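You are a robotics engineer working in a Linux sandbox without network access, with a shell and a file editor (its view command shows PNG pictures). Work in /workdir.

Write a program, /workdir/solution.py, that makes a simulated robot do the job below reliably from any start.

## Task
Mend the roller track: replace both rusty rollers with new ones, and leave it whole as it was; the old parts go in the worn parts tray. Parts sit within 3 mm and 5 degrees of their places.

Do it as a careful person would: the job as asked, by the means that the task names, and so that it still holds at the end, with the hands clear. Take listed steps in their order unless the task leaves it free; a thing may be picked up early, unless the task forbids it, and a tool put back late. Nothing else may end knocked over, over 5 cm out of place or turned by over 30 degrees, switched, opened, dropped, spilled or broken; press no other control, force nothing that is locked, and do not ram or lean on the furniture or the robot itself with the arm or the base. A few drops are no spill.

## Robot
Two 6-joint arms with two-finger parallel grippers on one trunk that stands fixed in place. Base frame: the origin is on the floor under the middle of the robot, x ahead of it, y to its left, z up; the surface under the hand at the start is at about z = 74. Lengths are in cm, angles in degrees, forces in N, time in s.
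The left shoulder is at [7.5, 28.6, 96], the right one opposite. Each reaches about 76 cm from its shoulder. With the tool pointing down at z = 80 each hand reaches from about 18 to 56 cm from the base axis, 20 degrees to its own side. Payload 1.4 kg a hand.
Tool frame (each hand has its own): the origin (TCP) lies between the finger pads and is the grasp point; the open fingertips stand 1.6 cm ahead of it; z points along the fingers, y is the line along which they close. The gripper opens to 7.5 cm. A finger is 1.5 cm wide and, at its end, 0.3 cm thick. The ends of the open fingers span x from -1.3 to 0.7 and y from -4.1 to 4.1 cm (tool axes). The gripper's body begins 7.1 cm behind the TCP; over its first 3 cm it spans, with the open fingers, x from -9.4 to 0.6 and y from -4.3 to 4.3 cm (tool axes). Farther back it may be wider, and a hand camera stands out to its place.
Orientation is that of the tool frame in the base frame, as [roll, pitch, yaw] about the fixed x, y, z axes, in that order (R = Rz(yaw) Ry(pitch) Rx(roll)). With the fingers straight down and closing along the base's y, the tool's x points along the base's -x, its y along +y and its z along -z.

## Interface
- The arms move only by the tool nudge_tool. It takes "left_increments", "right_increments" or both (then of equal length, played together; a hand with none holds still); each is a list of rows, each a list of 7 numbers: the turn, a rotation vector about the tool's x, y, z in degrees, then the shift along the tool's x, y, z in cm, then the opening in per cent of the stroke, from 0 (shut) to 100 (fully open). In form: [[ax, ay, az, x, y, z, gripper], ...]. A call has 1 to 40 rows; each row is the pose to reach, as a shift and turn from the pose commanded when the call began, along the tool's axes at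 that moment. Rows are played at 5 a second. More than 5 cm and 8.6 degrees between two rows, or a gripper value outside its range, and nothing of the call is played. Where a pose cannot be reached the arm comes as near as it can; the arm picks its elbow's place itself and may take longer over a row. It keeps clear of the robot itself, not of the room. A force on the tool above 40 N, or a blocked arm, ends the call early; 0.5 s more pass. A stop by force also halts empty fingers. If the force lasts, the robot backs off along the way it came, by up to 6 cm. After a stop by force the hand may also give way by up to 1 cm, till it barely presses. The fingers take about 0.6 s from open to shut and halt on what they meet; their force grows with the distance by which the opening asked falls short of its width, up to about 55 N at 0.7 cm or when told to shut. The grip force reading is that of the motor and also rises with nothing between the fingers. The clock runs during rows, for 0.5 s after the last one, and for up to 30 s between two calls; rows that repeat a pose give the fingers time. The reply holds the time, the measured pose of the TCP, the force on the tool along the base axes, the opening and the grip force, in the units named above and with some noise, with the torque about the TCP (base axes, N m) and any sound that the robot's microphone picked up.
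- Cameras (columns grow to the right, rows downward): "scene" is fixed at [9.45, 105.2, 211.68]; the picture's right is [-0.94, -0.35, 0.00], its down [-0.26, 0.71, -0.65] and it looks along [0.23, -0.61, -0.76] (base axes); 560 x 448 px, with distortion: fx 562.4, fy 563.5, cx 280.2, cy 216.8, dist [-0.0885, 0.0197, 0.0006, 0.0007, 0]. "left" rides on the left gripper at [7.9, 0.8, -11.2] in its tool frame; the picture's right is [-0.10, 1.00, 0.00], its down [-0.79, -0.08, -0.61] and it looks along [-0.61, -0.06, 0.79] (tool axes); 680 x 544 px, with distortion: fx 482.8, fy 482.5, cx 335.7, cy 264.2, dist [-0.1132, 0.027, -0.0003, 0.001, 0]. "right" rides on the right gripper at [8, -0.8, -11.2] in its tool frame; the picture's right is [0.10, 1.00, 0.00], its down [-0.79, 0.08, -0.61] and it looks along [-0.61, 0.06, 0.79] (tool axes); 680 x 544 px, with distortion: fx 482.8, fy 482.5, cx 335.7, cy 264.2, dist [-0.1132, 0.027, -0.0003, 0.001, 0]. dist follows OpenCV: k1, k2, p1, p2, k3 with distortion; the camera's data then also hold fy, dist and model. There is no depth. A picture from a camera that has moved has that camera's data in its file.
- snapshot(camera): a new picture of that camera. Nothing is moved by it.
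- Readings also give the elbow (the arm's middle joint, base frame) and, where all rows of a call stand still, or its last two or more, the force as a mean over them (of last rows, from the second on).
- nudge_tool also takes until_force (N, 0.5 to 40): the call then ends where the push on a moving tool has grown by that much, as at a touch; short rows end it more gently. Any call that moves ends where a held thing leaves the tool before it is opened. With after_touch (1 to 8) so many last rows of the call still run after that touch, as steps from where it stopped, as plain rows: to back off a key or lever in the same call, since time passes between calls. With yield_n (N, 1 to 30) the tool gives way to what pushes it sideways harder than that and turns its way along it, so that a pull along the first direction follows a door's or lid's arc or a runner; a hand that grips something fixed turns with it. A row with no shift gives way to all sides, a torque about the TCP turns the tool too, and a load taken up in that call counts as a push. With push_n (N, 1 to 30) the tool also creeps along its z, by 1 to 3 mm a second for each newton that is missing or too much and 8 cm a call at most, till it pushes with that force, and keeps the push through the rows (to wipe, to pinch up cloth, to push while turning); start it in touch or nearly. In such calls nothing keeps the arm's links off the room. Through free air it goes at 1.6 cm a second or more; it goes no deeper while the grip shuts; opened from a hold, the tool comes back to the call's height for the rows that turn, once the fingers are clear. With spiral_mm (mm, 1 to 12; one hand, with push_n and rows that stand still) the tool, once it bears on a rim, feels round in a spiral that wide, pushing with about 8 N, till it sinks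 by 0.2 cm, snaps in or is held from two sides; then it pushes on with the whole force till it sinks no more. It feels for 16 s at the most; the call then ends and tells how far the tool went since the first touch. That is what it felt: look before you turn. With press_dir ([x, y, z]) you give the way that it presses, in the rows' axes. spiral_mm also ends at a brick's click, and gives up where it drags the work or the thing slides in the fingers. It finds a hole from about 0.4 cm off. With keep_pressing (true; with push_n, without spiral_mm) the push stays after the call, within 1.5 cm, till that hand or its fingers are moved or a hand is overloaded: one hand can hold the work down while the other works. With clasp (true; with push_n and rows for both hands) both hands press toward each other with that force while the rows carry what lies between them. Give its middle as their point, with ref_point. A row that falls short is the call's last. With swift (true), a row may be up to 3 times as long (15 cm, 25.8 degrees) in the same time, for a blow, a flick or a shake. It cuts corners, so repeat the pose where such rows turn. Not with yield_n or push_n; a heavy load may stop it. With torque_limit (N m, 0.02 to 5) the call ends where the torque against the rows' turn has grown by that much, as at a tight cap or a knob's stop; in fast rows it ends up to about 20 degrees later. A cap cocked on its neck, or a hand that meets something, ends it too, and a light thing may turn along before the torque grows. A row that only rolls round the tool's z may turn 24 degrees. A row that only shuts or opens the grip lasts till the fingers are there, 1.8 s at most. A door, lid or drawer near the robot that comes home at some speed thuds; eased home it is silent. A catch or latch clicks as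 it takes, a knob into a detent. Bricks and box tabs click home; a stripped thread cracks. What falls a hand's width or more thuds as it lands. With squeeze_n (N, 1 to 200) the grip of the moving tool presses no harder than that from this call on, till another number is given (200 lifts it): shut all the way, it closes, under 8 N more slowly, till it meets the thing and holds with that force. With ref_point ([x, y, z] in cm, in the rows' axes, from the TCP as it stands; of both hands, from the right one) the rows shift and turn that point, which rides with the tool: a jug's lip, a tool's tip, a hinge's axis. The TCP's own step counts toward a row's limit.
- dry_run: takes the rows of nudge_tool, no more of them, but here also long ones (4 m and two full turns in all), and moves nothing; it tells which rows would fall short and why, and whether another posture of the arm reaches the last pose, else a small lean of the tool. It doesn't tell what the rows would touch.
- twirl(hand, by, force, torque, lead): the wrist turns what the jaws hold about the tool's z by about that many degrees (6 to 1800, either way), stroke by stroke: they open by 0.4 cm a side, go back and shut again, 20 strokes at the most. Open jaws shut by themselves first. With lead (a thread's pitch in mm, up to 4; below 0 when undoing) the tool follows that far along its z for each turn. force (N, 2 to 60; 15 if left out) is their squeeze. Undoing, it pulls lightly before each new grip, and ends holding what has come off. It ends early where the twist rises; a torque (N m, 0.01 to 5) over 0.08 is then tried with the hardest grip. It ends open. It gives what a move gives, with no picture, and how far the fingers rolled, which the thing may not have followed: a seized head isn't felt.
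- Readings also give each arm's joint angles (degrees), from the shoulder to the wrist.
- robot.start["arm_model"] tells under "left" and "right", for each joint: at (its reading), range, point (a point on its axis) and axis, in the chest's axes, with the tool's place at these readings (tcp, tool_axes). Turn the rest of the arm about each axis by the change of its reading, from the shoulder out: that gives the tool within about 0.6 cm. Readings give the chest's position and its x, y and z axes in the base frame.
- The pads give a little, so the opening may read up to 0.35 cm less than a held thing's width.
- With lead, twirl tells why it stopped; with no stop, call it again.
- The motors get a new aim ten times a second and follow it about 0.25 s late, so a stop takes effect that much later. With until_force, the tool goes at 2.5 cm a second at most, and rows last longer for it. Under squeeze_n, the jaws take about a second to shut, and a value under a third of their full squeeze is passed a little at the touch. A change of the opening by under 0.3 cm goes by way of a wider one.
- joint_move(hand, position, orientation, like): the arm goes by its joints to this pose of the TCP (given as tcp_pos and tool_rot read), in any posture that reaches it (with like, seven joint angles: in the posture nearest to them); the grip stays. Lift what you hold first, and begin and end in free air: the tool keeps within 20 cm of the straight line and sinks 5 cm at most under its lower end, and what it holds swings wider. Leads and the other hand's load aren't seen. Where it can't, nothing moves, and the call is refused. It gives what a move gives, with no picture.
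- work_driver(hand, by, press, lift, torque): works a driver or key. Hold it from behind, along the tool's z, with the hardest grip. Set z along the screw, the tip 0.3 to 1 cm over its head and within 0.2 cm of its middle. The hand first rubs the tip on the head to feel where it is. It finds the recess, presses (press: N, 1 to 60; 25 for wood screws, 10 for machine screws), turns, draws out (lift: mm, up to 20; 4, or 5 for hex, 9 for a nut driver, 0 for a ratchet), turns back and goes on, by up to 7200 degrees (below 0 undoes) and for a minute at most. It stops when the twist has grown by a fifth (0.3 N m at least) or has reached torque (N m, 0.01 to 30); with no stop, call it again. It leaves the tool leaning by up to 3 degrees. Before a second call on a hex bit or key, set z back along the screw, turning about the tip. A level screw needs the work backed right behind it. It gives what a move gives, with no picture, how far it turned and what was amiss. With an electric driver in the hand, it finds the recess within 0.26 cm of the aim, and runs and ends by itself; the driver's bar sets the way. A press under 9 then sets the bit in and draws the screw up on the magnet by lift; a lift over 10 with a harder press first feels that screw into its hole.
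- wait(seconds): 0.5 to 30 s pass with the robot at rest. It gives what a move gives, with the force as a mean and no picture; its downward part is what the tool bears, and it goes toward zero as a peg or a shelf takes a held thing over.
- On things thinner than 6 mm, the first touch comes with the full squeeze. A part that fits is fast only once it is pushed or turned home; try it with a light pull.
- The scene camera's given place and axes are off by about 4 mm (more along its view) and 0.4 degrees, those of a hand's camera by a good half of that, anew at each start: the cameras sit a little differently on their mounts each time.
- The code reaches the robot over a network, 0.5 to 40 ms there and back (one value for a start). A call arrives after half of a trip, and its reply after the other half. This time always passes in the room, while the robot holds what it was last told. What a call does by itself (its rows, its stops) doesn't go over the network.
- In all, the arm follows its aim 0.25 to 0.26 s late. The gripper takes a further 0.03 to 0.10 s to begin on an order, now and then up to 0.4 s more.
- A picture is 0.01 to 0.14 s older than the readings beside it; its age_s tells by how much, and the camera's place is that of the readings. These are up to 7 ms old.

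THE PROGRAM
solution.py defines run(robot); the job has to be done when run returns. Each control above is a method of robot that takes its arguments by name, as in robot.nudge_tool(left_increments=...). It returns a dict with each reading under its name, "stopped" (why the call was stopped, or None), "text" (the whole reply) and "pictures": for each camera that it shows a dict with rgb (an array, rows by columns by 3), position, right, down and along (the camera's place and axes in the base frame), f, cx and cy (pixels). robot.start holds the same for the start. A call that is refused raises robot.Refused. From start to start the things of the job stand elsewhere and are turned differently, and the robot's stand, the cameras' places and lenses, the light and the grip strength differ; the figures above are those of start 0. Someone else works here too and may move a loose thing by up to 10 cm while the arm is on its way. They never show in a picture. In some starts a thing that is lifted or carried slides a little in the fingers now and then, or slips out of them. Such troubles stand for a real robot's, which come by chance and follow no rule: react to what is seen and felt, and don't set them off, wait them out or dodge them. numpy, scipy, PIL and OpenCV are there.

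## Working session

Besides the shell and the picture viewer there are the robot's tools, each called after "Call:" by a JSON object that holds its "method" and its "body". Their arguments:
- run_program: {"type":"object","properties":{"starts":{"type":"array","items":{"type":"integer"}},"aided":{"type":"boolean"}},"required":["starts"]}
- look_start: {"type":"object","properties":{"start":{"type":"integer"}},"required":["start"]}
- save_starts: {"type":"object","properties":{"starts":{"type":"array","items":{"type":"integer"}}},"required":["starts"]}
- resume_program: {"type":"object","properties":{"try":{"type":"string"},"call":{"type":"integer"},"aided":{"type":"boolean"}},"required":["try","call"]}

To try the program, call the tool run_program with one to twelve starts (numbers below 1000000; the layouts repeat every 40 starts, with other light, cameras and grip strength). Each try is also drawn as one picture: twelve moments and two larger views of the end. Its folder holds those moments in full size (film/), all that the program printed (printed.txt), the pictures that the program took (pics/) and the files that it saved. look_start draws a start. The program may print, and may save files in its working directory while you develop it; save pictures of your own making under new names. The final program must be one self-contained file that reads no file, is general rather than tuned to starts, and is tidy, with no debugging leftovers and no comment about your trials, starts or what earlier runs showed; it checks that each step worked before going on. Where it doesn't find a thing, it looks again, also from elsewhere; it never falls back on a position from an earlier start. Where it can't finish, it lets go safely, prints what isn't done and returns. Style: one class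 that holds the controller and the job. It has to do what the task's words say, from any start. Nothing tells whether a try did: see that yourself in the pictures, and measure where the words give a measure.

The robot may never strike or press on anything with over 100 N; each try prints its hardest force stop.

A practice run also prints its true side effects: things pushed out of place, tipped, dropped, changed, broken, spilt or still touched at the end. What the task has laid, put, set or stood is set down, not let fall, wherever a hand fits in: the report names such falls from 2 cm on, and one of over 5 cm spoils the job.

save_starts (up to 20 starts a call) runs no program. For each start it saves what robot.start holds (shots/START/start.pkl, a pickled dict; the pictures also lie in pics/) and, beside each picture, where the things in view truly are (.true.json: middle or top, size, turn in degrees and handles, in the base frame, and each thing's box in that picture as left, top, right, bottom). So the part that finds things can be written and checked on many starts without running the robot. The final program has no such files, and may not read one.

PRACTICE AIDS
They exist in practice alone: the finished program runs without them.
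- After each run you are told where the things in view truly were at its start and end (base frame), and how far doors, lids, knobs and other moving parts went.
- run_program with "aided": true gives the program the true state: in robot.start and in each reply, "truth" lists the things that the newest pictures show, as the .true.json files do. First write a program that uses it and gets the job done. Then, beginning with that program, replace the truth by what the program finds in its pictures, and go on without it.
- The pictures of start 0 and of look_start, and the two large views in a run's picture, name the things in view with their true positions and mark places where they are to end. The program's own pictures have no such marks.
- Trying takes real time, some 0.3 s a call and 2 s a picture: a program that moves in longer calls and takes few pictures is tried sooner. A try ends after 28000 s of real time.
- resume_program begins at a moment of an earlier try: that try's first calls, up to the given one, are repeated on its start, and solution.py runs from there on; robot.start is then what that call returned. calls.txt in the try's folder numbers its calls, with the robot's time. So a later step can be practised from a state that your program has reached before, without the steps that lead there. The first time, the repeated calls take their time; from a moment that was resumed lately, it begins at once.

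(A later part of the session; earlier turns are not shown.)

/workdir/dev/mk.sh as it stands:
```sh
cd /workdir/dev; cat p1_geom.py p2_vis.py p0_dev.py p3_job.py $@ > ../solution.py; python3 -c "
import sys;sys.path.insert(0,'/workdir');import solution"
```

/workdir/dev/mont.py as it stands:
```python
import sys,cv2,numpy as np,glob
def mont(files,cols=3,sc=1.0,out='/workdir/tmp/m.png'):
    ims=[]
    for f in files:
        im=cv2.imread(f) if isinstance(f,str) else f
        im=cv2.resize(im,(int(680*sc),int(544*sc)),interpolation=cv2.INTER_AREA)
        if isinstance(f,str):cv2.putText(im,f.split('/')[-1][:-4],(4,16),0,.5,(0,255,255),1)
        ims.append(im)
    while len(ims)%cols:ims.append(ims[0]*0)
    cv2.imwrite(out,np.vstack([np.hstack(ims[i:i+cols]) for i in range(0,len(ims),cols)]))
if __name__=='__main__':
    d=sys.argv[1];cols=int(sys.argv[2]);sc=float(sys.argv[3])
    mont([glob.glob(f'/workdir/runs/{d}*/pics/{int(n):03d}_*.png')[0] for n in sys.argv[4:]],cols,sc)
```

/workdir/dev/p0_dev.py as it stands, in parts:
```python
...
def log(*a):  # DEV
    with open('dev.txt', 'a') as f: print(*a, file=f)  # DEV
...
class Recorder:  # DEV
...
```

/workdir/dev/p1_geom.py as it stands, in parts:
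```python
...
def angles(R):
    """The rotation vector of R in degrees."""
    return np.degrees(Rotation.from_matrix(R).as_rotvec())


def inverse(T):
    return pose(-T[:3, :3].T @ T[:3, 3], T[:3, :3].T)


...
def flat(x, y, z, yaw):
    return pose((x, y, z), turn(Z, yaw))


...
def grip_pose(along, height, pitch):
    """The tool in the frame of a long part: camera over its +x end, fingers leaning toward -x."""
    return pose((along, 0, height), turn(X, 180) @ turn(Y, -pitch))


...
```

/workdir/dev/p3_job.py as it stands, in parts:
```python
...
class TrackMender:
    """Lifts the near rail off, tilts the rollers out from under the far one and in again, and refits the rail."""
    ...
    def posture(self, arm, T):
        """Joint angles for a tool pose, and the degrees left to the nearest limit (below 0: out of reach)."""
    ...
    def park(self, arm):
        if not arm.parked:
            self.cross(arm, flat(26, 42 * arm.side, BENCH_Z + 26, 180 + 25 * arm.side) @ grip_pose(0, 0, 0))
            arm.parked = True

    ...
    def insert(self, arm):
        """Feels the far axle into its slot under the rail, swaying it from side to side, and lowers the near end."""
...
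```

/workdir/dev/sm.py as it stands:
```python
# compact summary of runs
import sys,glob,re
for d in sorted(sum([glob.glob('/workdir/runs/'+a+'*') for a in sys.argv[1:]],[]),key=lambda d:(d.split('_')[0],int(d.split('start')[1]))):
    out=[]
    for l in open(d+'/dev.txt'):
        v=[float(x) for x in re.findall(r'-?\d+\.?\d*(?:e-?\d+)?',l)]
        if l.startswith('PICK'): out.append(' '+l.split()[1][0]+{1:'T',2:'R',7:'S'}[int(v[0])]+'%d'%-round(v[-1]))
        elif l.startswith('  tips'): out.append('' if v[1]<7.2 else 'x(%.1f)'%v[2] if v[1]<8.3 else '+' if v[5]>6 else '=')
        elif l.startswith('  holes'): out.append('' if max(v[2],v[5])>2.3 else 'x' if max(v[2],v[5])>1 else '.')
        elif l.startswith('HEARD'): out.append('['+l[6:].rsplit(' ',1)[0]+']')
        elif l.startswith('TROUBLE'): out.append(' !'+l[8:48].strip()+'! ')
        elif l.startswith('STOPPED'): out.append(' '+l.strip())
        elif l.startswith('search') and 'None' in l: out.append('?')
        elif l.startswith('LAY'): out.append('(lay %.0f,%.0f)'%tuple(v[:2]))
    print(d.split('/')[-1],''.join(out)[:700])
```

Call:
{"method": "run_program", "body": {"starts": [4,6,8,14,15,16,17,18,19,20,21,22]}}

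```text
start 4: the program ran to its end; ended at 262 s after 132 calls; force stops 0; side effects: none; picture: runs/010_start4/film.png
truly, at the start (base frame, cm): track frame middle [44.2, -17.9, 77.0], turned -107.0 degrees; track roller middle [48.0, -5.3, 77.8], turned -107.0 degrees; track roller middle [25.4, 19.7, 76.8], turned -8.0 degrees; track roller middle [44.2, -17.9, 77.8], turned -107.0 degrees; track roller middle [32.0, 18.8, 76.8], turned -8.0 degrees; track roller middle [40.4, -30.5, 77.8], turned -107.0 degrees; guide rail middle [35.7, -15.3, 79.8], turned -107.0 degrees; guide rail middle [52.7, -20.5, 79.8], turned -107.0 degrees; rusty roller middle [46.1, -11.6, 77.8], turned -107.0 degrees; rusty roller middle [42.3, -24.2, 77.8], turned -107.0 degrees; worn parts tray top [52.8, -50.1, 74.4], turned -74.0 degrees; roller rest middle [35.3, 18.3, 75.6], turned -8.0 degrees; worn parts tray middle [52.8, -50.1, 76.0], turned -74.0 degrees; leaflet middle [71.0, -13.6, 87.3], turned -87.0 degrees
truly, at the end (base frame, cm): track frame middle [44.2, -17.9, 77.0], turned -107.0 degrees; track roller middle [48.0, -5.2, 77.8], turned -107.0 degrees; track roller middle [46.1, -11.5, 77.8], turned -107.0 degrees; track roller middle [44.2, -17.8, 77.8], turned -107.0 degrees; track roller middle [42.3, -24.2, 77.8], turned -107.0 degrees; track roller middle [40.4, -30.5, 77.8], turned -107.0 degrees; guide rail middle [35.7, -15.3, 79.8], turned -107.0 degrees; guide rail middle [52.7, -20.5, 79.8], turned -107.0 degrees; rusty roller middle [53.3, -53.6, 76.4], turned -74.0 degrees; rusty roller middle [51.8, -46.5, 76.4], turned -74.0 degrees; worn parts tray top [52.8, -50.1, 74.4], turned -74.0 degrees; roller rest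 middle [35.1, 17.9, 75.6], turned -8.0 degrees; worn parts tray middle [52.8, -50.1, 76.0], turned -74.0 degrees
The track is mended and the rusty rollers are in the tray.
END 262.4 40 0

start 6: the program ran to its end; ended at 276 s after 135 calls; force stops 0; side effects: none; picture: runs/010_start6/film.png
truly, at the start (base frame, cm): track frame middle [36.0, -6.0, 77.0], turned -74.0 degrees; track roller middle [32.3, 6.6, 77.8], turned -74.0 degrees; track roller middle [34.3, 31.8, 76.8], turned -7.0 degrees; track roller middle [36.0, -6.0, 77.8], turned -74.0 degrees; track roller middle [40.9, 31.1, 76.8], turned -7.0 degrees; track roller middle [39.8, -18.7, 77.8], turned -74.0 degrees; guide rail middle [27.5, -8.5, 79.8], turned -74.0 degrees; guide rail middle [44.5, -3.5, 79.8], turned -74.0 degrees; rusty roller middle [34.2, 0.3, 77.8], turned -74.0 degrees; rusty roller middle [37.9, -12.4, 77.8], turned -74.0 degrees; worn parts tray top [35.9, -40.9, 74.4], turned -108.0 degrees; roller rest middle [44.2, 30.7, 75.6], turned -7.0 degrees; worn parts tray middle [35.9, -40.9, 76.0], turned -108.0 degrees; leaflet middle [69.4, -13.8, 87.3], turned -82.0 degrees
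truly, at the end (base frame, cm): track frame middle [36.0, -6.0, 77.0], turned -74.0 degrees; track roller middle [32.3, 6.7, 77.8], turned -74.0 degrees; track roller middle [30.3, 18.6, 76.0], turned -86.0 degrees; track roller middle [36.0, -6.0, 77.8], turned -74.0 degrees; track roller middle [40.8, 31.1, 76.8], turned -7.0 degrees; track roller middle [39.7, -18.6, 77.8], turned -74.0 degrees; guide rail middle [55.1, -12.4, 75.2], turned -84.0 degrees; guide rail middle [44.5, -3.5, 79.8], turned -74.0 degrees; rusty roller middle [34.7, -44.9, 76.4], turned -108.0 degrees; rusty roller middle [36.9, -37.8, 76.4], turned -108.0 degrees; worn parts tray top [35.9, -40.9, 74.4], turned -108.0 degrees; worn parts tray middle [35.9, -40.9, 76.0], turned -108.0 degrees; roller rest middle [44.2, 30.7, 75.6], turned -7.0 degrees; leaflet middle [69.4, -13.8, 87.3], turned -82.0 degrees
Trouble: the fingers met something on their way down
Trouble: the part is not where it was
Trouble: the part is not where it was
Trouble: the part is not where it was
Trouble: the part is not where it was
Trouble: the part is not where it was
Trouble: the part is not where it was
Trouble: the part is not where it was
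Not done: slot 2 is empty; slot 4 is empty; the near rail is off
END 276.4 39 8

start 8: the program ran to its end; ended at 274 s after 144 calls; force stops 0; side effects: none; picture: runs/010_start8/film.png
truly, at the start (base frame, cm): track frame middle [41.0, -3.3, 77.0], turned -102.0 degrees; track roller middle [43.9, 9.6, 77.8], turned -102.0 degrees; track roller middle [28.8, 30.0, 76.8], turned 29.0 degrees; track roller middle [41.0, -3.3, 77.8], turned -102.0 degrees; track roller middle [34.5, 33.2, 76.8], turned 29.0 degrees; track roller middle [38.2, -16.1, 77.8], turned -102.0 degrees; guide rail middle [32.4, -1.3, 79.8], turned -102.0 degrees; guide rail middle [49.7, -5.2, 79.8], turned -102.0 degrees; rusty roller middle [42.4, 3.2, 77.8], turned -102.0 degrees; rusty roller middle [39.6, -9.7, 77.8], turned -102.0 degrees; worn parts tray top [37.3, -39.0, 74.4], turned -83.0 degrees; worn parts tray middle [37.3, -39.0, 76.0], turned -83.0 degrees; roller rest middle [37.5, 34.9, 75.6], turned 29.0 degrees
truly, at the end (base frame, cm): track frame middle [41.0, -3.3, 77.0], turned -102.0 degrees; track roller middle [43.9, 9.7, 77.8], turned -102.0 degrees; track roller middle [42.5, 3.2, 77.8], turned 78.0 degrees; track roller middle [41.0, -3.2, 77.8], turned -102.0 degrees; track roller middle [39.7, -9.7, 77.8], turned 78.0 degrees; track roller middle [38.2, -16.1, 77.8], turned -102.0 degrees; guide rail middle [32.4, -1.3, 79.8], turned -102.0 degrees; guide rail middle [49.7, -5.2, 79.8], turned -102.0 degrees; rusty roller middle [37.6, -42.0, 76.4], turned -83.0 degrees; rusty roller middle [37.2, -34.7, 76.4], turned -83.0 degrees; worn parts tray top [37.3, -38.9, 74.4], turned -83.0 degrees; worn parts tray middle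 [37.3, -38.9, 76.0], turned -83.0 degrees; roller rest middle [37.3, 34.8, 75.6], turned 29.0 degrees
The track is mended and the rusty rollers are in the tray.
END 273.7 47 0

start 14: the program ran to its end; ended at 195 s after 112 calls; force stops 0; side effects: rusty roller is still touched; picture: runs/010_start14/film.png
truly, at the start (base frame, cm): track frame middle [50.6, -3.5, 77.0], turned -93.0 degrees; track roller middle [51.1, 9.7, 77.8], turned -93.0 degrees; track roller middle [44.3, 37.1, 76.8], turned -15.0 degrees; track roller middle [50.6, -3.5, 77.8], turned -93.0 degrees; track roller middle [50.7, 35.4, 76.8], turned -15.0 degrees; track roller middle [50.0, -16.7, 77.8], turned -93.0 degrees; guide rail middle [41.7, -3.1, 79.8], turned -93.0 degrees; guide rail middle [59.4, -3.9, 79.8], turned -93.0 degrees; rusty roller middle [50.8, 3.1, 77.8], turned -93.0 degrees; rusty roller middle [50.3, -10.1, 77.8], turned -93.0 degrees; worn parts tray top [49.0, -39.0, 74.4], turned -99.0 degrees; roller rest middle [54.0, 34.5, 75.6], turned -15.0 degrees; worn parts tray middle [49.0, -39.0, 76.0], turned -99.0 degrees
truly, at the end (base frame, cm): track frame middle [50.6, -3.5, 77.0], turned -93.0 degrees; track roller middle [51.1, 9.7, 77.8], turned -93.0 degrees; track roller middle [44.3, 37.1, 76.8], turned -15.0 degrees; track roller middle [50.5, -3.5, 77.8], turned -93.0 degrees; track roller middle [50.7, 35.4, 76.8], turned -15.0 degrees; track roller middle [50.0, -16.7, 77.8], turned -93.0 degrees; guide rail middle [34.3, -3.6, 75.2], turned -93.0 degrees; guide rail middle [59.4, -3.9, 79.8], turned -93.0 degrees; rusty roller middle [48.4, -42.6, 76.4], turned -99.0 degrees; rusty roller middle [25.2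, -43.6, 97.8], turned -124.0 degrees; worn parts tray top [49.0, -39.0, 74.4], turned -99.0 degrees; worn parts tray middle [49.0, -39.0, 76.0], turned -99.0 degrees; roller rest middle [54.0, 34.5, 75.6], turned -15.0 degrees
Trouble: the right arm stopped: stopped in row 6 (right hand): the held thing left the tool; the commanded pose is now the measured one
Trouble: the tray cannot be made out
Trouble: the tray cannot be made out
Trouble: there is no room to lay the part down
Trouble: there is no room to lay the part down
Trouble: there is no room to lay the part down
Trouble: there is no room to lay the part down
Trouble: there is no room to lay the part down
Trouble: there is no room to lay the part down
Trouble: there is no room to lay the part down
Not done: slot 2 is empty; slot 4 is empty; not every rusty roller is in the tray; the near rail is off
END 194.5 40 10

start 15: the program ran to its end; ended at 317 s after 175 calls; force stops 0; side effects: none; picture: runs/010_start15/film.png
truly, at the start (base frame, cm): track frame middle [51.0, -18.6, 77.0], turned -81.0 degrees; track roller middle [49.0, -5.6, 77.8], turned -81.0 degrees; track roller middle [42.9, 18.9, 76.8], turned 12.0 degrees; track roller middle [51.0, -18.6, 77.8], turned -81.0 degrees; track roller middle [49.3, 20.3, 76.8], turned 12.0 degrees; track roller middle [53.0, -31.7, 77.8], turned -81.0 degrees; guide rail middle [42.3, -19.9, 79.8], turned -81.0 degrees; guide rail middle [59.8, -17.3, 79.8], turned -81.0 degrees; rusty roller middle [50.0, -12.1, 77.8], turned -81.0 degrees; rusty roller middle [52.0, -25.1, 77.8], turned -81.0 degrees; worn parts tray top [51.7, -53.6, 74.4], turned -101.0 degrees; roller rest middle [52.6, 21.0, 75.6], turned 12.0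 degrees; worn parts tray middle [51.7, -53.6, 76.0], turned -101.0 degrees
truly, at the end (base frame, cm): track frame middle [51.0, -18.6, 77.0], turned -81.0 degrees; track roller middle [49.0, -5.6, 77.8], turned -81.0 degrees; track roller middle [52.1, -25.2, 77.8], turned 99.0 degrees; track roller middle [51.0, -18.7, 77.8], turned -81.0 degrees; track roller middle [50.0, -12.1, 77.8], turned 99.0 degrees; track roller middle [53.0, -31.7, 77.8], turned -81.0 degrees; guide rail middle [42.3, -19.9, 79.8], turned -81.0 degrees; guide rail middle [59.8, -17.3, 79.8], turned -81.0 degrees; rusty roller middle [50.6, -57.3, 76.4], turned -101.0 degrees; rusty roller middle [52.4, -50.2, 76.4], turned -101.0 degrees; worn parts tray top [51.7, -53.6, 74.4], turned -101.0 degrees; worn parts tray middle [51.7, -53.6, 76.0], turned -101.0 degrees; roller rest middle [53.1, 22.5, 75.6], turned 11.0 degrees
Trouble: the fingers met something on their way down
The track is mended and the rusty rollers are in the tray.
END 317.3 52 1

start 16: the program ran to its end; ended at 420 s after 230 calls; force stops 0; side effects: none; picture: runs/010_start16/film.png
truly, at the start (base frame, cm): track frame middle [35.4, -12.5, 77.0], turned -78.0 degrees; track roller middle [32.7, 0.4, 77.8], turned -78.0 degrees; track roller middle [30.4, 19.9, 76.8], turned 0.0 degrees; track roller middle [35.4, -12.5, 77.8], turned -78.0 degrees; track roller middle [37.0, 19.8, 76.8], turned 0.0 degrees; track roller middle [38.2, -25.4, 77.8], turned -78.0 degrees; guide rail middle [26.8, -14.3, 79.8], turned -78.0 degrees; guide rail middle [44.1, -10.7, 79.8], turned -78.0 degrees; rusty roller middle [34.1, -6.0, 77.8], turned -78.0 degrees; rusty roller middle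 [36.8, -19.0, 77.8], turned -78.0 degrees; worn parts tray top [31.1, -48.5, 74.4], turned -90.0 degrees; roller rest middle [40.4, 19.8, 75.6], turned 0.0 degrees; worn parts tray middle [31.1, -48.5, 76.0], turned -90.0 degrees; leaflet middle [67.0, -16.7, 87.3], turned -107.0 degrees
truly, at the end (base frame, cm): track frame middle [35.4, -12.5, 77.0], turned -78.0 degrees; track roller middle [32.7, 0.4, 77.8], turned -78.0 degrees; track roller middle [30.4, 19.9, 76.8], turned 0.0 degrees; track roller middle [35.5, -12.5, 77.8], turned -78.0 degrees; track roller middle [37.0, 19.8, 76.8], turned 0.0 degrees; track roller middle [38.2, -25.5, 77.8], turned -78.0 degrees; guide rail middle [51.6, -8.9, 75.2], turned -88.0 degrees; guide rail middle [44.1, -10.7, 79.8], turned -78.0 degrees; rusty roller middle [32.9, -36.3, 76.0], turned -91.0 degrees; rusty roller middle [36.8, -19.0, 77.8], turned -78.0 degrees; worn parts tray top [31.1, -49.4, 74.4], turned -91.0 degrees; worn parts tray middle [31.1, -49.4, 76.0], turned -91.0 degrees; roller rest middle [40.4, 19.8, 75.6], turned 0.0 degrees
Trouble: the tray cannot be made out
Trouble: the tray cannot be made out
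Trouble: the tray cannot be made out
Trouble: the tray cannot be made out
Trouble: the tray cannot be made out
Trouble: the tray cannot be made out
Trouble: the tray cannot be made out
Trouble: the tray cannot be made out
Not done: slot 2 is empty; slot 4 still holds a rusty roller; not every rusty roller is in the tray; the near rail is off
END 419.6 94 8

start 17: the program ran to its end; ended at 246 s after 127 calls; force stops 0; side effects: none; picture: runs/010_start17/film.png
truly, at the start (base frame, cm): track frame middle [41.7, -4.0, 77.0], turned -103.0 degrees; track roller middle [44.6, 8.9, 77.8], turned -103.0 degrees; track roller middle [27.4, 30.6, 76.8], turned 33.0 degrees; track roller middle [41.7, -4.0, 77.8], turned -103.0 degrees; track roller middle [32.9, 34.2, 76.8], turned 33.0 degrees; track roller middle [38.8, -16.9, 77.8], turned -103.0 degrees; guide rail middle [33.1, -2.0, 79.8], turned -103.0 degrees; guide rail middle [50.3, -5.9, 79.8], turned -103.0 degrees; rusty roller middle [43.1, 2.4, 77.8], turned -103.0 degrees; rusty roller middle [40.2, -10.4, 77.8], turned -103.0 degrees; worn parts tray top [41.9, -38.1, 74.4], turned -121.0 degrees; roller rest middle [35.7, 36.0, 75.6], turned 33.0 degrees; worn parts tray middle [41.9, -38.1, 76.0], turned -121.0 degrees; leaflet middle [68.0, -1.3, 87.3], turned -94.0 degrees
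truly, at the end (base frame, cm): track frame middle [41.7, -4.0, 77.0], turned -103.0 degrees; track roller middle [44.6, 8.8, 77.8], turned -103.0 degrees; track roller middle [43.2, 2.4, 77.8], turned 78.0 degrees; track roller middle [41.7, -4.0, 77.8], turned -103.0 degrees; track roller middle [40.3, -10.4, 77.8], turned 78.0 degrees; track roller middle [38.8, -16.9, 77.8], turned -103.0 degrees; guide rail middle [33.1, -2.0, 79.8], turned -103.0 degrees; guide rail middle [50.3, -5.9, 79.8], turned -103.0 degrees; rusty roller middle [39.9, -41.9, 76.4], turned -121.0 degrees; rusty roller middle [43.7, -36.2, 76.4], turned -122.0 degrees; worn parts tray top [41.9, -38.1, 74.4], turned -121.0 degrees; roller rest middle [35.4, 35.8, 75.6], turned 33.0 degrees; worn parts tray middle [41.9, -38.1, 76.0], turned -121.0 degrees
The track is mended and the rusty rollers are in the tray.
END 245.9 38 0

start 18: the program ran to its end; ended at 139 s after 104 calls; force stops 0; side effects: none; picture: runs/010_start18/film.png
truly, at the start (base frame, cm): track frame middle [31.3, -5.2, 77.0], turned -98.0 degrees; track roller middle [33.0, 7.9, 77.8], turned -98.0 degrees; track roller middle [25.0, 30.8, 76.8], turned -4.0 degrees; track roller middle [31.3, -5.2, 77.8], turned -98.0 degrees; track roller middle [31.5, 30.3, 76.8], turned -4.0 degrees; track roller middle [29.5, -18.3, 77.8], turned -98.0 degrees; guide rail middle [22.5, -4.1, 79.8], turned -98.0 degrees; guide rail middle [40.1, -6.4, 79.8], turned -98.0 degrees; rusty roller middle [32.1, 1.3, 77.8], turned -98.0 degrees; rusty roller middle [30.4, -11.8, 77.8], turned -98.0 degrees; worn parts tray top [32.4, -40.4, 74.4], turned -84.0 degrees; roller rest middle [34.9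, 30.1, 75.6], turned -4.0 degrees; worn parts tray middle [32.4, -40.4, 76.0], turned -84.0 degrees; leaflet middle [63.7, 0.1, 87.3], turned -83.0 degrees
truly, at the end (base frame, cm): track frame middle [31.3, -5.2, 77.0], turned -98.0 degrees; track roller middle [33.0, 7.9, 77.8], turned -98.0 degrees; track roller middle [25.0, 30.8, 76.8], turned -4.0 degrees; track roller middle [31.3, -5.2, 77.8], turned -98.0 degrees; track roller middle [31.5, 30.3, 76.8], turned -4.0 degrees; track roller middle [29.6, -18.3, 77.8], turned -98.0 degrees; guide rail middle [47.8, -8.2, 75.2], turned -98.0 degrees; guide rail middle [40.1, -6.4, 79.8], turned -98.0 degrees; rusty roller middle [32.2, 1.4, 77.8], turned -98.0 degrees; rusty roller middle [30.4, -11.7, 77.8], turned -98.0 degrees; worn parts tray top [32.4, -40.4, 74.4], turned -84.0 degrees; roller rest middle [34.9, 30.1, 75.6], turned -4.0 degrees; worn parts tray middle [32.4, -40.4, 76.0], turned -84.0 degrees
Trouble: the fingers met something on their way down
Trouble: the fingers met something on their way down
Trouble: the fingers met something on their way down
Trouble: the fingers met something on their way down
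Trouble: the fingers met something on their way down
Trouble: the fingers met something on their way down
Trouble: the fingers met something on their way down
Trouble: the fingers met something on their way down
Not done: slot 2 still holds a rusty roller; slot 4 still holds a rusty roller; not every rusty roller is in the tray; the near rail is off
END 139.3 34 8

start 19: the program ran to its end; ended at 390 s after 202 calls; force stops 0; side effects: none; picture: runs/010_start19/film.png
truly, at the start (base frame, cm): track frame middle [50.1, -8.8, 77.0], turned -79.0 degrees; track roller middle [47.6, 4.2, 77.8], turned -79.0 degrees; track roller middle [38.1, 24.5, 76.8], turned -7.0 degrees; track roller middle [50.1, -8.8, 77.8], turned -79.0 degrees; track roller middle [44.7, 23.7, 76.8], turned -7.0 degrees; track roller middle [52.5, -21.7, 77.8], turned -79.0 degrees; guide rail middle [41.4, -10.4, 79.8], turned -79.0 degrees; guide rail middle [58.8, -7.2, 79.8], turned -79.0 degrees; rusty roller middle [48.9, -2.3, 77.8], turned -79.0 degrees; rusty roller middle [51.3, -15.3, 77.8], turned -79.0 degrees; worn parts tray top [50.7, -39.3, 74.4], turned -98.0 degrees; roller rest middle [48.0, 23.3, 75.6], turned -7.0 degrees; worn parts tray middle [50.7, -39.3, 76.0], turned -98.0 degrees
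truly, at the end (base frame, cm): track frame middle [50.1, -8.8, 77.0], turned -79.0 degrees; track roller middle [47.7, 4.2, 77.8], turned -79.0 degrees; track roller middle [51.2, -15.3, 77.8], turned 101.0 degrees; track roller middle [50.1, -8.8, 77.8], turned -79.0 degrees; track roller middle [48.8, -2.3, 77.8], turned 101.0 degrees; track roller middle [52.5, -21.8, 77.8], turned -79.0 degrees; guide rail middle [41.4, -10.4, 79.8], turned -79.0 degrees; guide rail middle [58.8, -7.2, 79.8], turned -79.0 degrees; rusty roller middle [50.0, -42.9, 76.4], turned -98.0 degrees; rusty roller middle [50.6, -35.8, 76.4], turned -97.0 degrees; worn parts tray middle [50.7, -39.3, 76.0], turned -98.0 degrees; roller rest middle [48.1, 23.2, 75.6], turned -2.0 degrees
Trouble: the tray was not found
The track is mended and the rusty rollers are in the tray.
END 390.2 70 1

start 20: the program ran to its end; ended at 263 s after 134 calls; force stops 0; side effects: none; picture: runs/010_start20/film.png
truly, at the start (base frame, cm): track frame middle [40.7, -8.5, 77.0], turned -102.0 degrees; track roller middle [43.4, 4.4, 77.8], turned -102.0 degrees; track roller middle [40.2, 26.2, 76.8], turned 17.0 degrees; track roller middle [40.7, -8.5, 77.8], turned -102.0 degrees; track roller middle [46.5, 28.2, 76.8], turned 17.0 degrees; track roller middle [38.1, -21.4, 77.8], turned -102.0 degrees; guide rail middle [32.1, -6.7, 79.8], turned -102.0 degrees; guide rail middle [49.4, -10.3, 79.8], turned -102.0 degrees; rusty roller middle [42.1, -2.0, 77.8], turned -102.0 degrees; rusty roller middle [39.4, -15.0, 77.8], turned -102.0 degrees; worn parts tray top [52.8, -40.9, 74.4], turned -76.0 degrees; worn parts tray middle [52.8, -40.9, 76.0], turned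 -76.0 degrees; roller rest middle [49.7, 29.2, 75.6], turned 17.0 degrees
truly, at the end (base frame, cm): track frame middle [40.7, -8.5, 77.0], turned -102.0 degrees; track roller middle [43.4, 4.4, 77.8], turned -102.0 degrees; track roller middle [39.5, -15.0, 77.8], turned 78.0 degrees; track roller middle [40.7, -8.5, 77.8], turned -102.0 degrees; track roller middle [42.1, -2.0, 77.8], turned 78.0 degrees; track roller middle [38.1, -21.5, 77.8], turned -102.0 degrees; guide rail middle [32.1, -6.7, 79.8], turned -101.0 degrees; guide rail middle [49.4, -10.3, 79.8], turned -102.0 degrees; rusty roller middle [53.9, -44.2, 76.4], turned -76.0 degrees; rusty roller middle [53.0, -36.9, 76.4], turned -77.0 degrees; roller rest middle [49.0, 29.0, 75.6], turned 17.0 degrees; worn parts tray middle [52.8, -40.9, 76.0], turned -76.0 degrees
The track is mended and the rusty rollers are in the tray.
END 262.8 42 0

start 21: the program ran to its end; ended at 244 s after 126 calls; force stops 0; side effects: none; picture: runs/010_start21/film.png
truly, at the start (base frame, cm): track frame middle [48.2, -6.5, 77.0], turned -114.0 degrees; track roller middle [53.7, 5.5, 77.8], turned -114.0 degrees; track roller middle [36.9, 33.5, 76.8], turned -11.0 degrees; track roller middle [48.2, -6.5, 77.8], turned -114.0 degrees; track roller middle [43.4, 32.3, 76.8], turned -11.0 degrees; track roller middle [42.8, -18.5, 77.8], turned -114.0 degrees; guide rail middle [40.2, -2.9, 79.8], turned -114.0 degrees; guide rail middle [56.3, -10.2, 79.8], turned -114.0 degrees; rusty roller middle [50.9, -0.5, 77.8], turned -114.0 degrees; rusty roller middle [45.5, -12.5, 77.8], turned -114.0 degrees; worn parts tray top [54.3, -40.7, 74.4], turned -79.0 degrees; roller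 rest middle [46.7, 31.6, 75.6], turned -11.0 degrees; worn parts tray middle [54.3, -40.7, 76.0], turned -79.0 degrees
truly, at the end (base frame, cm): track frame middle [48.2, -6.5, 77.0], turned -114.0 degrees; track roller middle [53.7, 5.6, 77.8], turned -114.0 degrees; track roller middle [45.6, -12.5, 77.8], turned -115.0 degrees; track roller middle [48.2, -6.5, 77.8], turned -114.0 degrees; track roller middle [51.0, -0.5, 77.8], turned -114.0 degrees; track roller middle [42.8, -18.5, 77.8], turned -114.0 degrees; guide rail middle [40.2, -2.9, 79.8], turned -114.0 degrees; guide rail middle [56.3, -10.2, 79.8], turned -114.0 degrees; rusty roller middle [54.7, -44.2, 76.4], turned -79.0 degrees; rusty roller middle [53.2, -37.0, 76.4], turned -78.0 degrees; worn parts tray top [54.3, -40.7, 74.4], turned -79.0 degrees; roller rest middle [46.1, 31.7, 75.6], turned -11.0 degrees; worn parts tray middle [54.3, -40.7, 76.0], turned -79.0 degrees
The track is mended and the rusty rollers are in the tray.
END 243.6 38 0

start 22: the program ran to its end; ended at 334 s after 171 calls; force stops 0; side effects: none; picture: runs/010_start22/film.png
truly, at the start (base frame, cm): track frame middle [51.3, -17.4, 77.0], turned -76.0 degrees; track roller middle [48.2, -4.6, 77.8], turned -76.0 degrees; track roller middle [44.1, 15.6, 76.8], turned 29.0 degrees; track roller middle [51.3, -17.4, 77.8], turned -76.0 degrees; track roller middle [49.9, 18.8, 76.8], turned 29.0 degrees; track roller middle [54.4, -30.2, 77.8], turned -76.0 degrees; guide rail middle [42.7, -19.5, 79.8], turned -76.0 degrees; guide rail middle [59.9, -15.3, 79.8], turned -76.0 degrees; rusty roller middle [49.8, -11.0, 77.8], turned -76.0 degrees; rusty roller middle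 [52.9, -23.8, 77.8], turned -76.0 degrees; worn parts tray top [61.1, -49.7, 74.4], turned -99.0 degrees; roller rest middle [52.8, 20.5, 75.6], turned 29.0 degrees
truly, at the end (base frame, cm): track frame middle [51.3, -17.4, 77.0], turned -76.0 degrees; track roller middle [48.2, -4.6, 77.8], turned -76.0 degrees; track roller middle [52.8, -23.9, 77.8], turned -76.0 degrees; track roller middle [51.3, -17.4, 77.8], turned -76.0 degrees; track roller middle [49.7, -11.0, 77.8], turned -76.0 degrees; track roller middle [54.5, -30.3, 77.8], turned -76.0 degrees; guide rail middle [42.7, -19.5, 79.8], turned -77.0 degrees; guide rail middle [59.9, -15.3, 79.8], turned -76.0 degrees; rusty roller middle [60.4, -53.7, 76.4], turned -100.0 degrees; rusty roller middle [62.3, -46.8, 76.4], turned -100.0 degrees; worn parts tray top [61.1, -49.7, 74.4], turned -99.0 degrees; roller rest middle [52.2, 20.4, 75.6], turned 29.0 degrees; worn parts tray middle [61.1, -49.7, 76.0], turned -99.0 degrees
The track is mended and the rusty rollers are in the tray.
END 334.4 51 0
```

```bash
cd /workdir/dev; python3 sm.py 010
```

```text
010_start4  rT20[pop](lay 0,-16) rR30 rR30 rS30+= rS30+= rT14.[snap].
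010_start6  rT20[pop](lay 10,18) rR30 rR30 lS30(lay -25,1) rS30 !the fingers met something on their way d!  rS30 !the part is not where it was!  rS30 !the part is not where it was!  rS30 !the part is not where it was!  rS30 !the part is not where it was!  rS30 !the part is not where it was!  rS30 !the part is not where it was!  rS30 !the part is not where it was! 
010_start8  rT20[pop](lay 0,-16) rR30 rR30?? lS30+= lS12+= rT20.[snap].
010_start14  rT20[pop](lay 0,-16) STOPPED 47.9 [35.04 -7.44 78.21] [  3.54 -15.6    4.21] 1 !the right arm stopped: stopped in row 6! ? rT20(lay 0,-16) rR35 rR30???? !the tray cannot be made out!  !the tray cannot be made out!  !there is no room to lay the part down!  !there is no room to lay the part down!  !there is no room to lay the part down!  !there is no room to lay the part down!  !there is no room to lay the part down!  !there is no room to lay the part down!  !there is no room to lay the part down! 
010_start15  rT20[pop](lay 11,-16) rR30 rR30 lS30(lay -25,-5) rS30 !the fingers met something on their way d!  rS30+= lS30(lay -25,-5) rS30+= rT20.[snap].
010_start16  rT20[pop](lay 0,17) rR30 !the tray cannot be made out! ???? !the tray cannot be made out! (lay 26,1) rR30 !the tray cannot be made out!  !the tray cannot be made out! (lay 26,-7) rR20 !the tray cannot be made out!  !the tray cannot be made out! (lay 26,-7) rR20 !the tray cannot be made out!  !the tray cannot be made out! (lay 26,-7)
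010_start17  rT20[pop](lay -0,-16) rR30 rR30 lS30+=? lS12+= rT20..[snap].
010_start18  rT20[pop](lay -0,18) rR30 !the fingers met something on their way d!  rR30 !the fingers met something on their way d!  rR30 !the fingers met something on their way d!  rR30 !the fingers met something on their way d!  rR30 !the fingers met something on their way d!  rR30 !the fingers met something on their way d!  rR30 !the fingers met something on their way d!  rR30 !the fingers met something on their way d! 
010_start19  rT20[pop](lay -0,-16) rR30 rR30????????????? !the tray was not found! ? lS30(lay -28,-10) rS20+= lS35x(4.1)+= rT20.[snap].
010_start20  rT20[pop](lay 1,17) rR30 rR30 lS35+= lS30+= rT20.[snap].
010_start21  rT20[pop](lay 0,-17) rR35 rR30 lS35+= lS30+= rT14.[snap].
010_start22  rT20[pop](lay 0,-16) rR30 rR30?? lS30(lay -26,-6) rS30+= lS30(lay -27,-7) rS30+= rT20[snap].
```

```bash
cd /workdir/runs; grep -B7 -m1 TROUBLE 010_start18/dev.txt | cut -c1-150; echo; grep -B7 -A8 -m1 TROUBLE 010_start6/dev.txt | cut -c1-150 | head -16; echo; grep -B6 -m1 TROUBLE 010_start15/dev.txt | cut -c1-150; echo; grep "tray" 010_start16/dev.txt | head -10 | cut -c1-150;  echo; grep "tray" 010_start14/dev.txt | sed -n '5,16p' | cut -c1-150
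```

```text
  move r t 56.0 at [ 48.37 -11.04  83.21] off [-0.08 -0.21  0.2  -0.52  0.27 -0.2 ] F [0.8, 0.6, -0.2] w 3.25
PICK right 2 [32.38  2.24 77.8 ] 171.2401906704148 [0.  0.  0.3] -29.999999999999996
  move r t 60.2 at [32.31  2.32 86.14] off [-0.07  0.08  0.54  0.04 -0.04 -0.04] F [1.3, 1.5, -0.3] w 6.24
  track 9 [ 0.17  0.03  0.38  0.82 -1.42  0.18] sup 0.90 435
  move r t 61.7 at [32.23  2.12 81.88] off [-0.15 -0.12  0.18 -0.17  0.37  0.27] F [0.5, 0.1, 1.5] w 6.24
  track 10 [-0.01 -0.03 -0.01  0.05  0.07 -0.06] sup 0.85 310
  move r t 62.8 at [32.22  2.14 80.87] off [-0.16 -0.1   2.77 -0.23  0.3   0.23] F [-0.5, 0.2, 1.5] w 6.24
TROUBLE the fingers met something on their way down

PICK right 7 [30.53 18.2  75.68] -179.74989416530673 [0.  0.  0.3] -29.999999999999996
  move l t 172.5 at [25.92 42.01 99.92] off [-0.08  0.01 -0.08  0.21  0.41 -0.22] F [-0.9, -1.2, -0.7] w 7.49
  move r t 178.4 at [30.1  18.19 83.26] off [-0.43 -0.01 -0.23  0.06  0.07  0.33] F [0.7, 0.6, 0.3] w 6.19
  part 24 [29.82 19.38 76.67] [-0.71  1.19  0.99  0.01 -0.45  0.53] sup 0.96 70 [0.21 0.02 0.07 0.01 1.02 0.27]
  move r t 179.4 at [30.05 18.99 81.29] off [ 0.23 -0.4   0.71  0.23  0.32 -0.3 ] F [0.0, 1.8, -0.2] w 6.19
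  part 25 [29.7  19.42 76.71] [-0.12  0.04  0.04  0.   -0.08  0.02] sup 0.93 67 [0.22 0.01 0.04 0.01 0.69 0.18]
  move r t 180.2 at [30.04 18.98 81.27] off [ 0.34 -0.45  4.26  0.23  0.39 -0.31] F [1.0, 0.6, -0.4] w 6.19
TROUBLE the fingers met something on their way down
  move r t 183.3 at [30.35 19.5  89.74] off [ 0.65  0.08  6.73  2.43 -0.76 -0.26] F [-0.8, -3.4, -0.1] w 7.49
  move r t 188.2 at [ 37.21 -35.57 102.87] off [11.21  6.43  2.87 -6.81 -1.    6.32] F [-0.5, 0.3, -0.8] w 7.49
  move l t 192.8 at [20.41 17.83 97.59] off [ 0.03 -0.16  0.14 -0.35 -0.27 -0.22] F [0.8, -0.5, 1.8] w 7.49
  part 26 [ 65.93 -22.32  76.4 ] [-0.07 -2.32 -0.2  -3.84 -7.3   1.97] sup 0.58 103 [0.67 0.1  0.31 0.01 0.5  0.32]
  part 26 [38.  -7.  76.6] [0. 0. 0. 0. 0. 0.] sup 0.00 0 [1.3  1.3  0.78 0.01 3.9  3.9 ]
  part 26 [ 59.05 -15.02  75.81] [-1.45  0.98 -0.79  0.43  0.44 -4.79] sup 0.40 57 [0.78 0.1  0.4  0.01 0.62 0.44]
  part 26 [30.99 18.74 75.79] [-0.01  0.24 -0.81 -0.04  0.62 -3.86] sup 0.94 166 [0.08 0.01 0.12 0.01 0.37 0.14]
  part 26 [34.48 -7.71 76.16] [ 1.48  0.29 -0.44 -0.26  1.28 -0.34] sup 1.00 18 [1.06 0.59 0.67 0.01 2.96 2.59]

PICK right 7 [42.97  5.53 76.26] -179.74082043614854 [0.  0.  0.3] -29.999999999999996
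  move r t 157.2 at [42.76  5.51 83.92] off [-0.2  -0.02 -0.15  0.02  0.13  0.  ] F [-1.1, -0.2, 0.9] w 6.19
  part 24 [42.48  6.56 76.44] [-0.5   1.04  0.18 -0.    0.11  0.04] sup 1.00 73 [0.19 0.02 0.09 0.01 1.2  0.29]
  move r t 158.6 at [42.4   6.57 80.33] off [-0.07  0.   -0.02  0.02  0.12  0.26] F [1.0, 0.5, 0.1] w 6.19
  part 25 [42.36  6.55 76.41] [-0.11 -0.01 -0.03  0.   -0.06 -0.03] sup 0.97 69 [0.21 0.01 0.04 0.01 0.6  0.14]
  move r t 160.4 at [43.26  7.48 79.31] off [ 0.9   0.93  2.59  2.22 -2.22  0.16] F [-1.1, -1.9, 8.3] w 6.19
TROUBLE the fingers met something on their way down

  tray 4 [-4.42  2.56  0.46 -0.55 -0.55  1.04] sup 0.75 56 [0.06 0.06 0.13 0.81 0.75 0.42]
search the tray 4 (42, -40) [ 30.99 -52.1   74.46]
  tray 5 [ 0.27 -0.59  0.55 -0.05 -2.4  -3.16] sup 0.74 93 [0.03 0.03 0.08 0.89 0.39 0.2 ]
search the tray 5 [ 30.99 -52.1 ] [ 29.19 -52.93  74.55]
rust in tray 0.0 0
  tray 11 [ 0.02 -0.32  0.01 -0.    0.01  0.02] sup 0.41 23 [0.87 0.04 0.16 0.98 0.92 0.35]
  tray 12 [-0.23 -0.54 -0.03  0.23 -0.55 -5.28] sup 0.62 48 [0.03 0.1  0.17 0.93 0.67 0.4 ]
search the tray 12 [ 29.19 -52.93] [ 30.65 -54.94  73.97]
  tray 13 [ 0.11  1.37 -0.23  0.11 -0.49 -4.05] sup 0.22 14 [0.98 0.4  0.36 1.   0.94 1.17]
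  tray 14 [ 0.21 -0.15 -1.14  0.63 -0.19 -3.26] sup 0.53 40 [0.05 0.09 0.1  0.9  0.83 0.57]

rust in tray 0.0 0
  tray 17 [1.08 0.27 0.12 0.04 0.2  0.1 ] sup 0.89 57 [0.14 0.02 0.07 0.82 0.28 0.18]
  tray 18 [-0.52 -0.78  0.56  0.17  1.94  1.77] sup 0.70 90 [0.03 0.03 0.08 0.85 0.31 0.2 ]
search the tray 18 [ 47.58 -37.03] [ 47.93 -34.24  74.56]
rust in tray 59.75 1
  tray 21 [-0.21  2.03  0.45 -0.4   0.18 -2.9 ] sup 0.88 28 [0.64 0.37 0.3  0.64 0.87 1.14]
search the tray 22 [ 47.93 -34.24] None
  tray 23 [-1.74  0.3  -0.08  0.61  0.08  0.88] sup 0.84 47 [0.48 0.07 0.39 0.89 1.   0.18]
search the tray 23 (46, -33) [ 49.78 -35.08  73.92]
  tray 24 [ 0.45  2.12  0.24 -0.23 -0.23 -1.26] sup 0.84 26 [0.63 0.38 0.3  0.66 0.87 1.24]
search the tray 25 [ 49.78 -35.08] None
  tray 26 [-1.44 -0.14 -0.25  0.81  0.31  0.88] sup 0.88 52 [0.1  0.06 0.2  0.86 0.9  0.18]
```

```bash
cd /workdir/runs; python3 - <<'EOF'
import pickle,glob,re,collections
for d in sorted(glob.glob('009*')+glob.glob('010*')):
    s,c=pickle.load(open(d+'/log.pkl','rb'));n=0
    for k,(name,kw,r) in enumerate(c):
        if name!='nudge_tool':continue
        extra=[l for l in r['text'].split('\n') if not re.match(r'(t|left_|right_|chest|heard|right joints|left joints)',l)]
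        if extra and n<3:
            arm='left' if 'left_increments' in kw else 'right'
            n+=1;print(d,k+1,r['t'],' '.join(extra)[:330],r[arm+'_joint angles'],r[arm+'_tcp_pos'],r[arm+'_elbow'])
EOF
cd ../dev; python3 - <<'EOF'
from mont import mont
r='/workdir/runs/010_start'
mont([r+'16/v005.jpg',r+'16/v011.jpg',r+'16/v012.jpg',r+'14/v021.jpg',r+'14/v022.jpg',r+'14/v023.jpg',r+'15/v025.jpg',r+'19/v015.jpg'],4,0.55)
EOF
```

```text
009_start8 17 35.5 stopped in row 7 (right hand): the held thing left the tool; the commanded pose is now the measured one [40.9, 20.6, 0.0, 110.8, 35.2, 76.8, -34.4] [32.12, -5.61, 84.68] [14.49, -22.61, 120.7]
010_start14 24 47.9 stopped in row 6 (right hand): the held thing left the tool; the commanded pose is now the measured one [35.3, 31.8, 0.0, 111.8, 26.5, 72.5, -55.1] [35.34, -7.35, 77.85] [19.0, -20.81, 118.38]
010_start18 19 41.5 right hand out of reach, approached as far as the arm can: row 4 (row 4: the arm would meet the robot's body; short by 0.7 cm and 0.0 degrees) [55.8, 4.4, 0.0, 140.3, 14.1, 82.8, -24.1] [21.48, -6.63, 81.84] [8.29, -26.71, 122.29]
010_start18 32 62.8 right hand out of reach, approached as far as the arm can: row 2 (row 2: the arm would meet the robot's body; short by 0.9 cm and 0.0 degrees) [58.3, 29.8, 0.0, 107.7, 25.6, 119.3, 63.4] [31.63, 2.55, 81.52] [13.99, -17.11, 118.91]
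010_start18 39 70.4 right hand out of reach, approached as far as the arm can: row 4 (row 4: the arm would meet the robot's body; short by 1.0 cm and 0.0 degrees) [58.4, 29.3, 0.0, 107.9, 26.7, 119.5, 63.8] [31.38, 2.17, 81.7] [13.77, -17.31, 119.0]
010_start6 88 179.4 right hand out of reach, approached as far as the arm can: row 2 (row 2: the arm would meet the robot's body; short by 1.1 cm and 0.0 degrees) [68.0, 63.0, 0.0, 47.1, 55.4, 117.1, 65.0] [30.29, 19.32, 81.47] [15.6, -6.3, 107.99]
010_start6 90 180.2 right hand out of reach, approached as far as the arm can: row 1 (row 1: the arm would meet the robot's body; short by 1.3 cm and 1.0 degrees) [68.0, 63.0, 0.0, 47.1, 55.4, 117.1, 65.0] [30.28, 19.31, 81.45] [15.6, -6.3, 107.99]
010_start6 93 188.2 right hand out of reach, approached as far as the arm can: row 21 (row 21: joint 4 at its end (1 is at the shoulder); short by 0.9 cm and 1.0 degrees) [-8.6, 18.7, 0.0, 70.6, 87.7, 94.3, 10.4] [37.36, -35.24, 103.05] [16.4, -31.59, 120.99]
```

View /workdir/tmp/m.png

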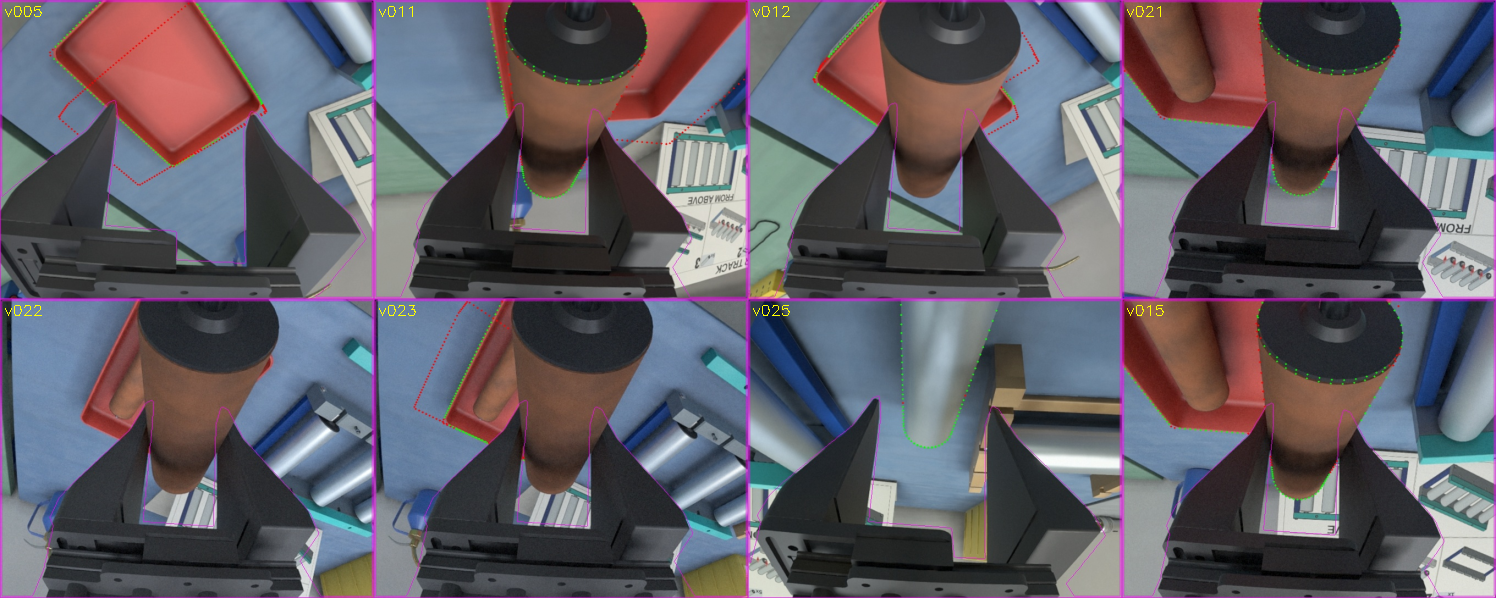

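```bash
cd /workdir/dev; cat > x2.py <<'EOF'


def run(robot):
    import re, json
    m = TrackMender(Recorder(robot)); arm = m.right
    m.park(m.left)
    out = []
    for y in (-50, -38, -20, 0, 15):
        for yaw, lean in ((180, 0), (180, 15), (180, 30), (150, 30), (210, 30), (-90, 20), (-120, 20), (-60, 20), (100, 0)):
            for z in (77, 82, 88, 95, 101):
                P = [flat(x, y, z, yaw) @ grip_pose(0, 0, lean) for x in np.arange(37, 14.5, -0.6)]
                steps = [inverse(arm.command) @ T for T in P]
                rows = [np.r_[angles(T[:3, :3]), T[:3, 3], 80].tolist() for T in steps]
                try: t = robot.dry_run(right_increments=rows)['text']
                except robot.Refused as e: t = 'REFUSED ' + str(e)
                out.append((y, yaw, lean, z, t))
    json.dump(out, open('dry.json', 'w'))
    T = flat(36, 0, 90, 180) @ grip_pose(0, 0, 20)
    q = m.posture(arm, T)[0]
    r = robot.joint_move(hand='right', position=T[:3, 3].tolist(), orientation=Rotation.from_matrix(T[:3, :3]).as_euler('xyz', degrees=True).tolist(), like=np.insert(q, 2, 0).tolist())
    log(r['text'], q)
EOF
sh mk.sh x2.py
```

```text
(no output)
```

Call:
{"method": "run_program", "body": {"starts": [18]}}

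```text
start 18: the program ran to its end; ended at 12 s after 227 calls; force stops 0; side effects: none; picture: runs/011_start18/film.png
truly, at the start (base frame, cm): track frame middle [31.3, -5.2, 77.0], turned -98.0 degrees; track roller middle [33.0, 7.9, 77.8], turned -98.0 degrees; track roller middle [25.0, 30.8, 76.8], turned -4.0 degrees; track roller middle [31.3, -5.2, 77.8], turned -98.0 degrees; track roller middle [31.5, 30.3, 76.8], turned -4.0 degrees; track roller middle [29.5, -18.3, 77.8], turned -98.0 degrees; guide rail middle [22.5, -4.1, 79.8], turned -98.0 degrees; guide rail middle [40.1, -6.4, 79.8], turned -98.0 degrees; rusty roller middle [32.1, 1.3, 77.8], turned -98.0 degrees; rusty roller middle [30.4, -11.8, 77.8], turned -98.0 degrees; worn parts tray top [32.4, -40.4, 74.4], turned -84.0 degrees; roller rest middle [34.9, 30.1, 75.6], turned -4.0 degrees; worn parts tray middle [32.4, -40.4, 76.0], turned -84.0 degrees; leaflet middle [63.7, 0.1, 87.3], turned -83.0 degrees
truly, at the end (base frame, cm): track frame middle [31.3, -5.2, 77.0], turned -98.0 degrees; track roller middle [33.0, 7.9, 77.8], turned -98.0 degrees; track roller middle [25.0, 30.8, 76.8], turned -4.0 degrees; track roller middle [31.3, -5.2, 77.8], turned -98.0 degrees; track roller middle [31.5, 30.3, 76.8], turned -4.0 degrees; track roller middle [29.5, -18.3, 77.8], turned -98.0 degrees; guide rail middle [22.5, -4.1, 79.8], turned -98.0 degrees; guide rail middle [40.1, -6.4, 79.8], turned -98.0 degrees; rusty roller middle [32.1, 1.3, 77.8], turned -98.0 degrees; rusty roller middle [30.4, -11.8, 77.8], turned -98.0 degrees; worn parts tray top [32.4, -40.4, 74.4], turned -84.0 degrees; leaflet middle [63.7, 0.1, 87.3], turned -83.0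 degrees; roller rest middle [34.9, 30.1, 75.6], turned -4.0 degrees; worn parts tray middle [32.4, -40.4, 76.0], turned -84.0 degrees
```

```bash
cd /workdir/dev; sh mk.sh; cd ../runs/011_start18; grep "right_tcp\|right_joint\|right_tool\|^t:\|^\[\| \[.*\]$" dev.txt | tail -5 | cut -c1-200; python3 - <<'EOF'
import json
o=json.load(open('dry.json'))
for k in (0,100,112): print(o[k][:4],o[k][4][:700])
EOF
```

```text
right_torque: [-0.01, 0.01, 0.05]
right_joint angles: [46.3, 28.3, 0.0, 86.3, 51.1, 104.0, 44.6]
right_elbow: [15.98, -19.5, 119.2]
chest position: [0.0, -0.0, 96.0]
chest axes: [[1.0, 0.0, 0.0], [0.0, 1.0, 0.0], [0.0, 0.0, 1.0]] [ 46.9   28.48  85.8   51.81 104.46  45.12]
[-50, 180, 0, 77] every row is in reach
[-20, 180, 30, 77] right hand would fall short: row 11, 12, 13, 14, 15, 16, 17, 18, 19, 20, 21, 22, 23, 24, 25, 26, 27, 28, 29, 30, 31, 32, 33, 34, 35, 36, 37, 38 (row 11: the arm would meet the robot's body; short by 0.4 cm and 0.0 degrees; no clear posture reaches the last pose from here)
[-20, 210, 30, 88] right hand would fall short: row 22, 23, 24, 25, 26, 27, 28, 29, 30, 31, 32, 33, 34, 35, 36, 37, 38 (row 22: the arm would meet the robot's body; short by 0.6 cm and 0.0 degrees; no clear posture reaches the last pose from here)
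```

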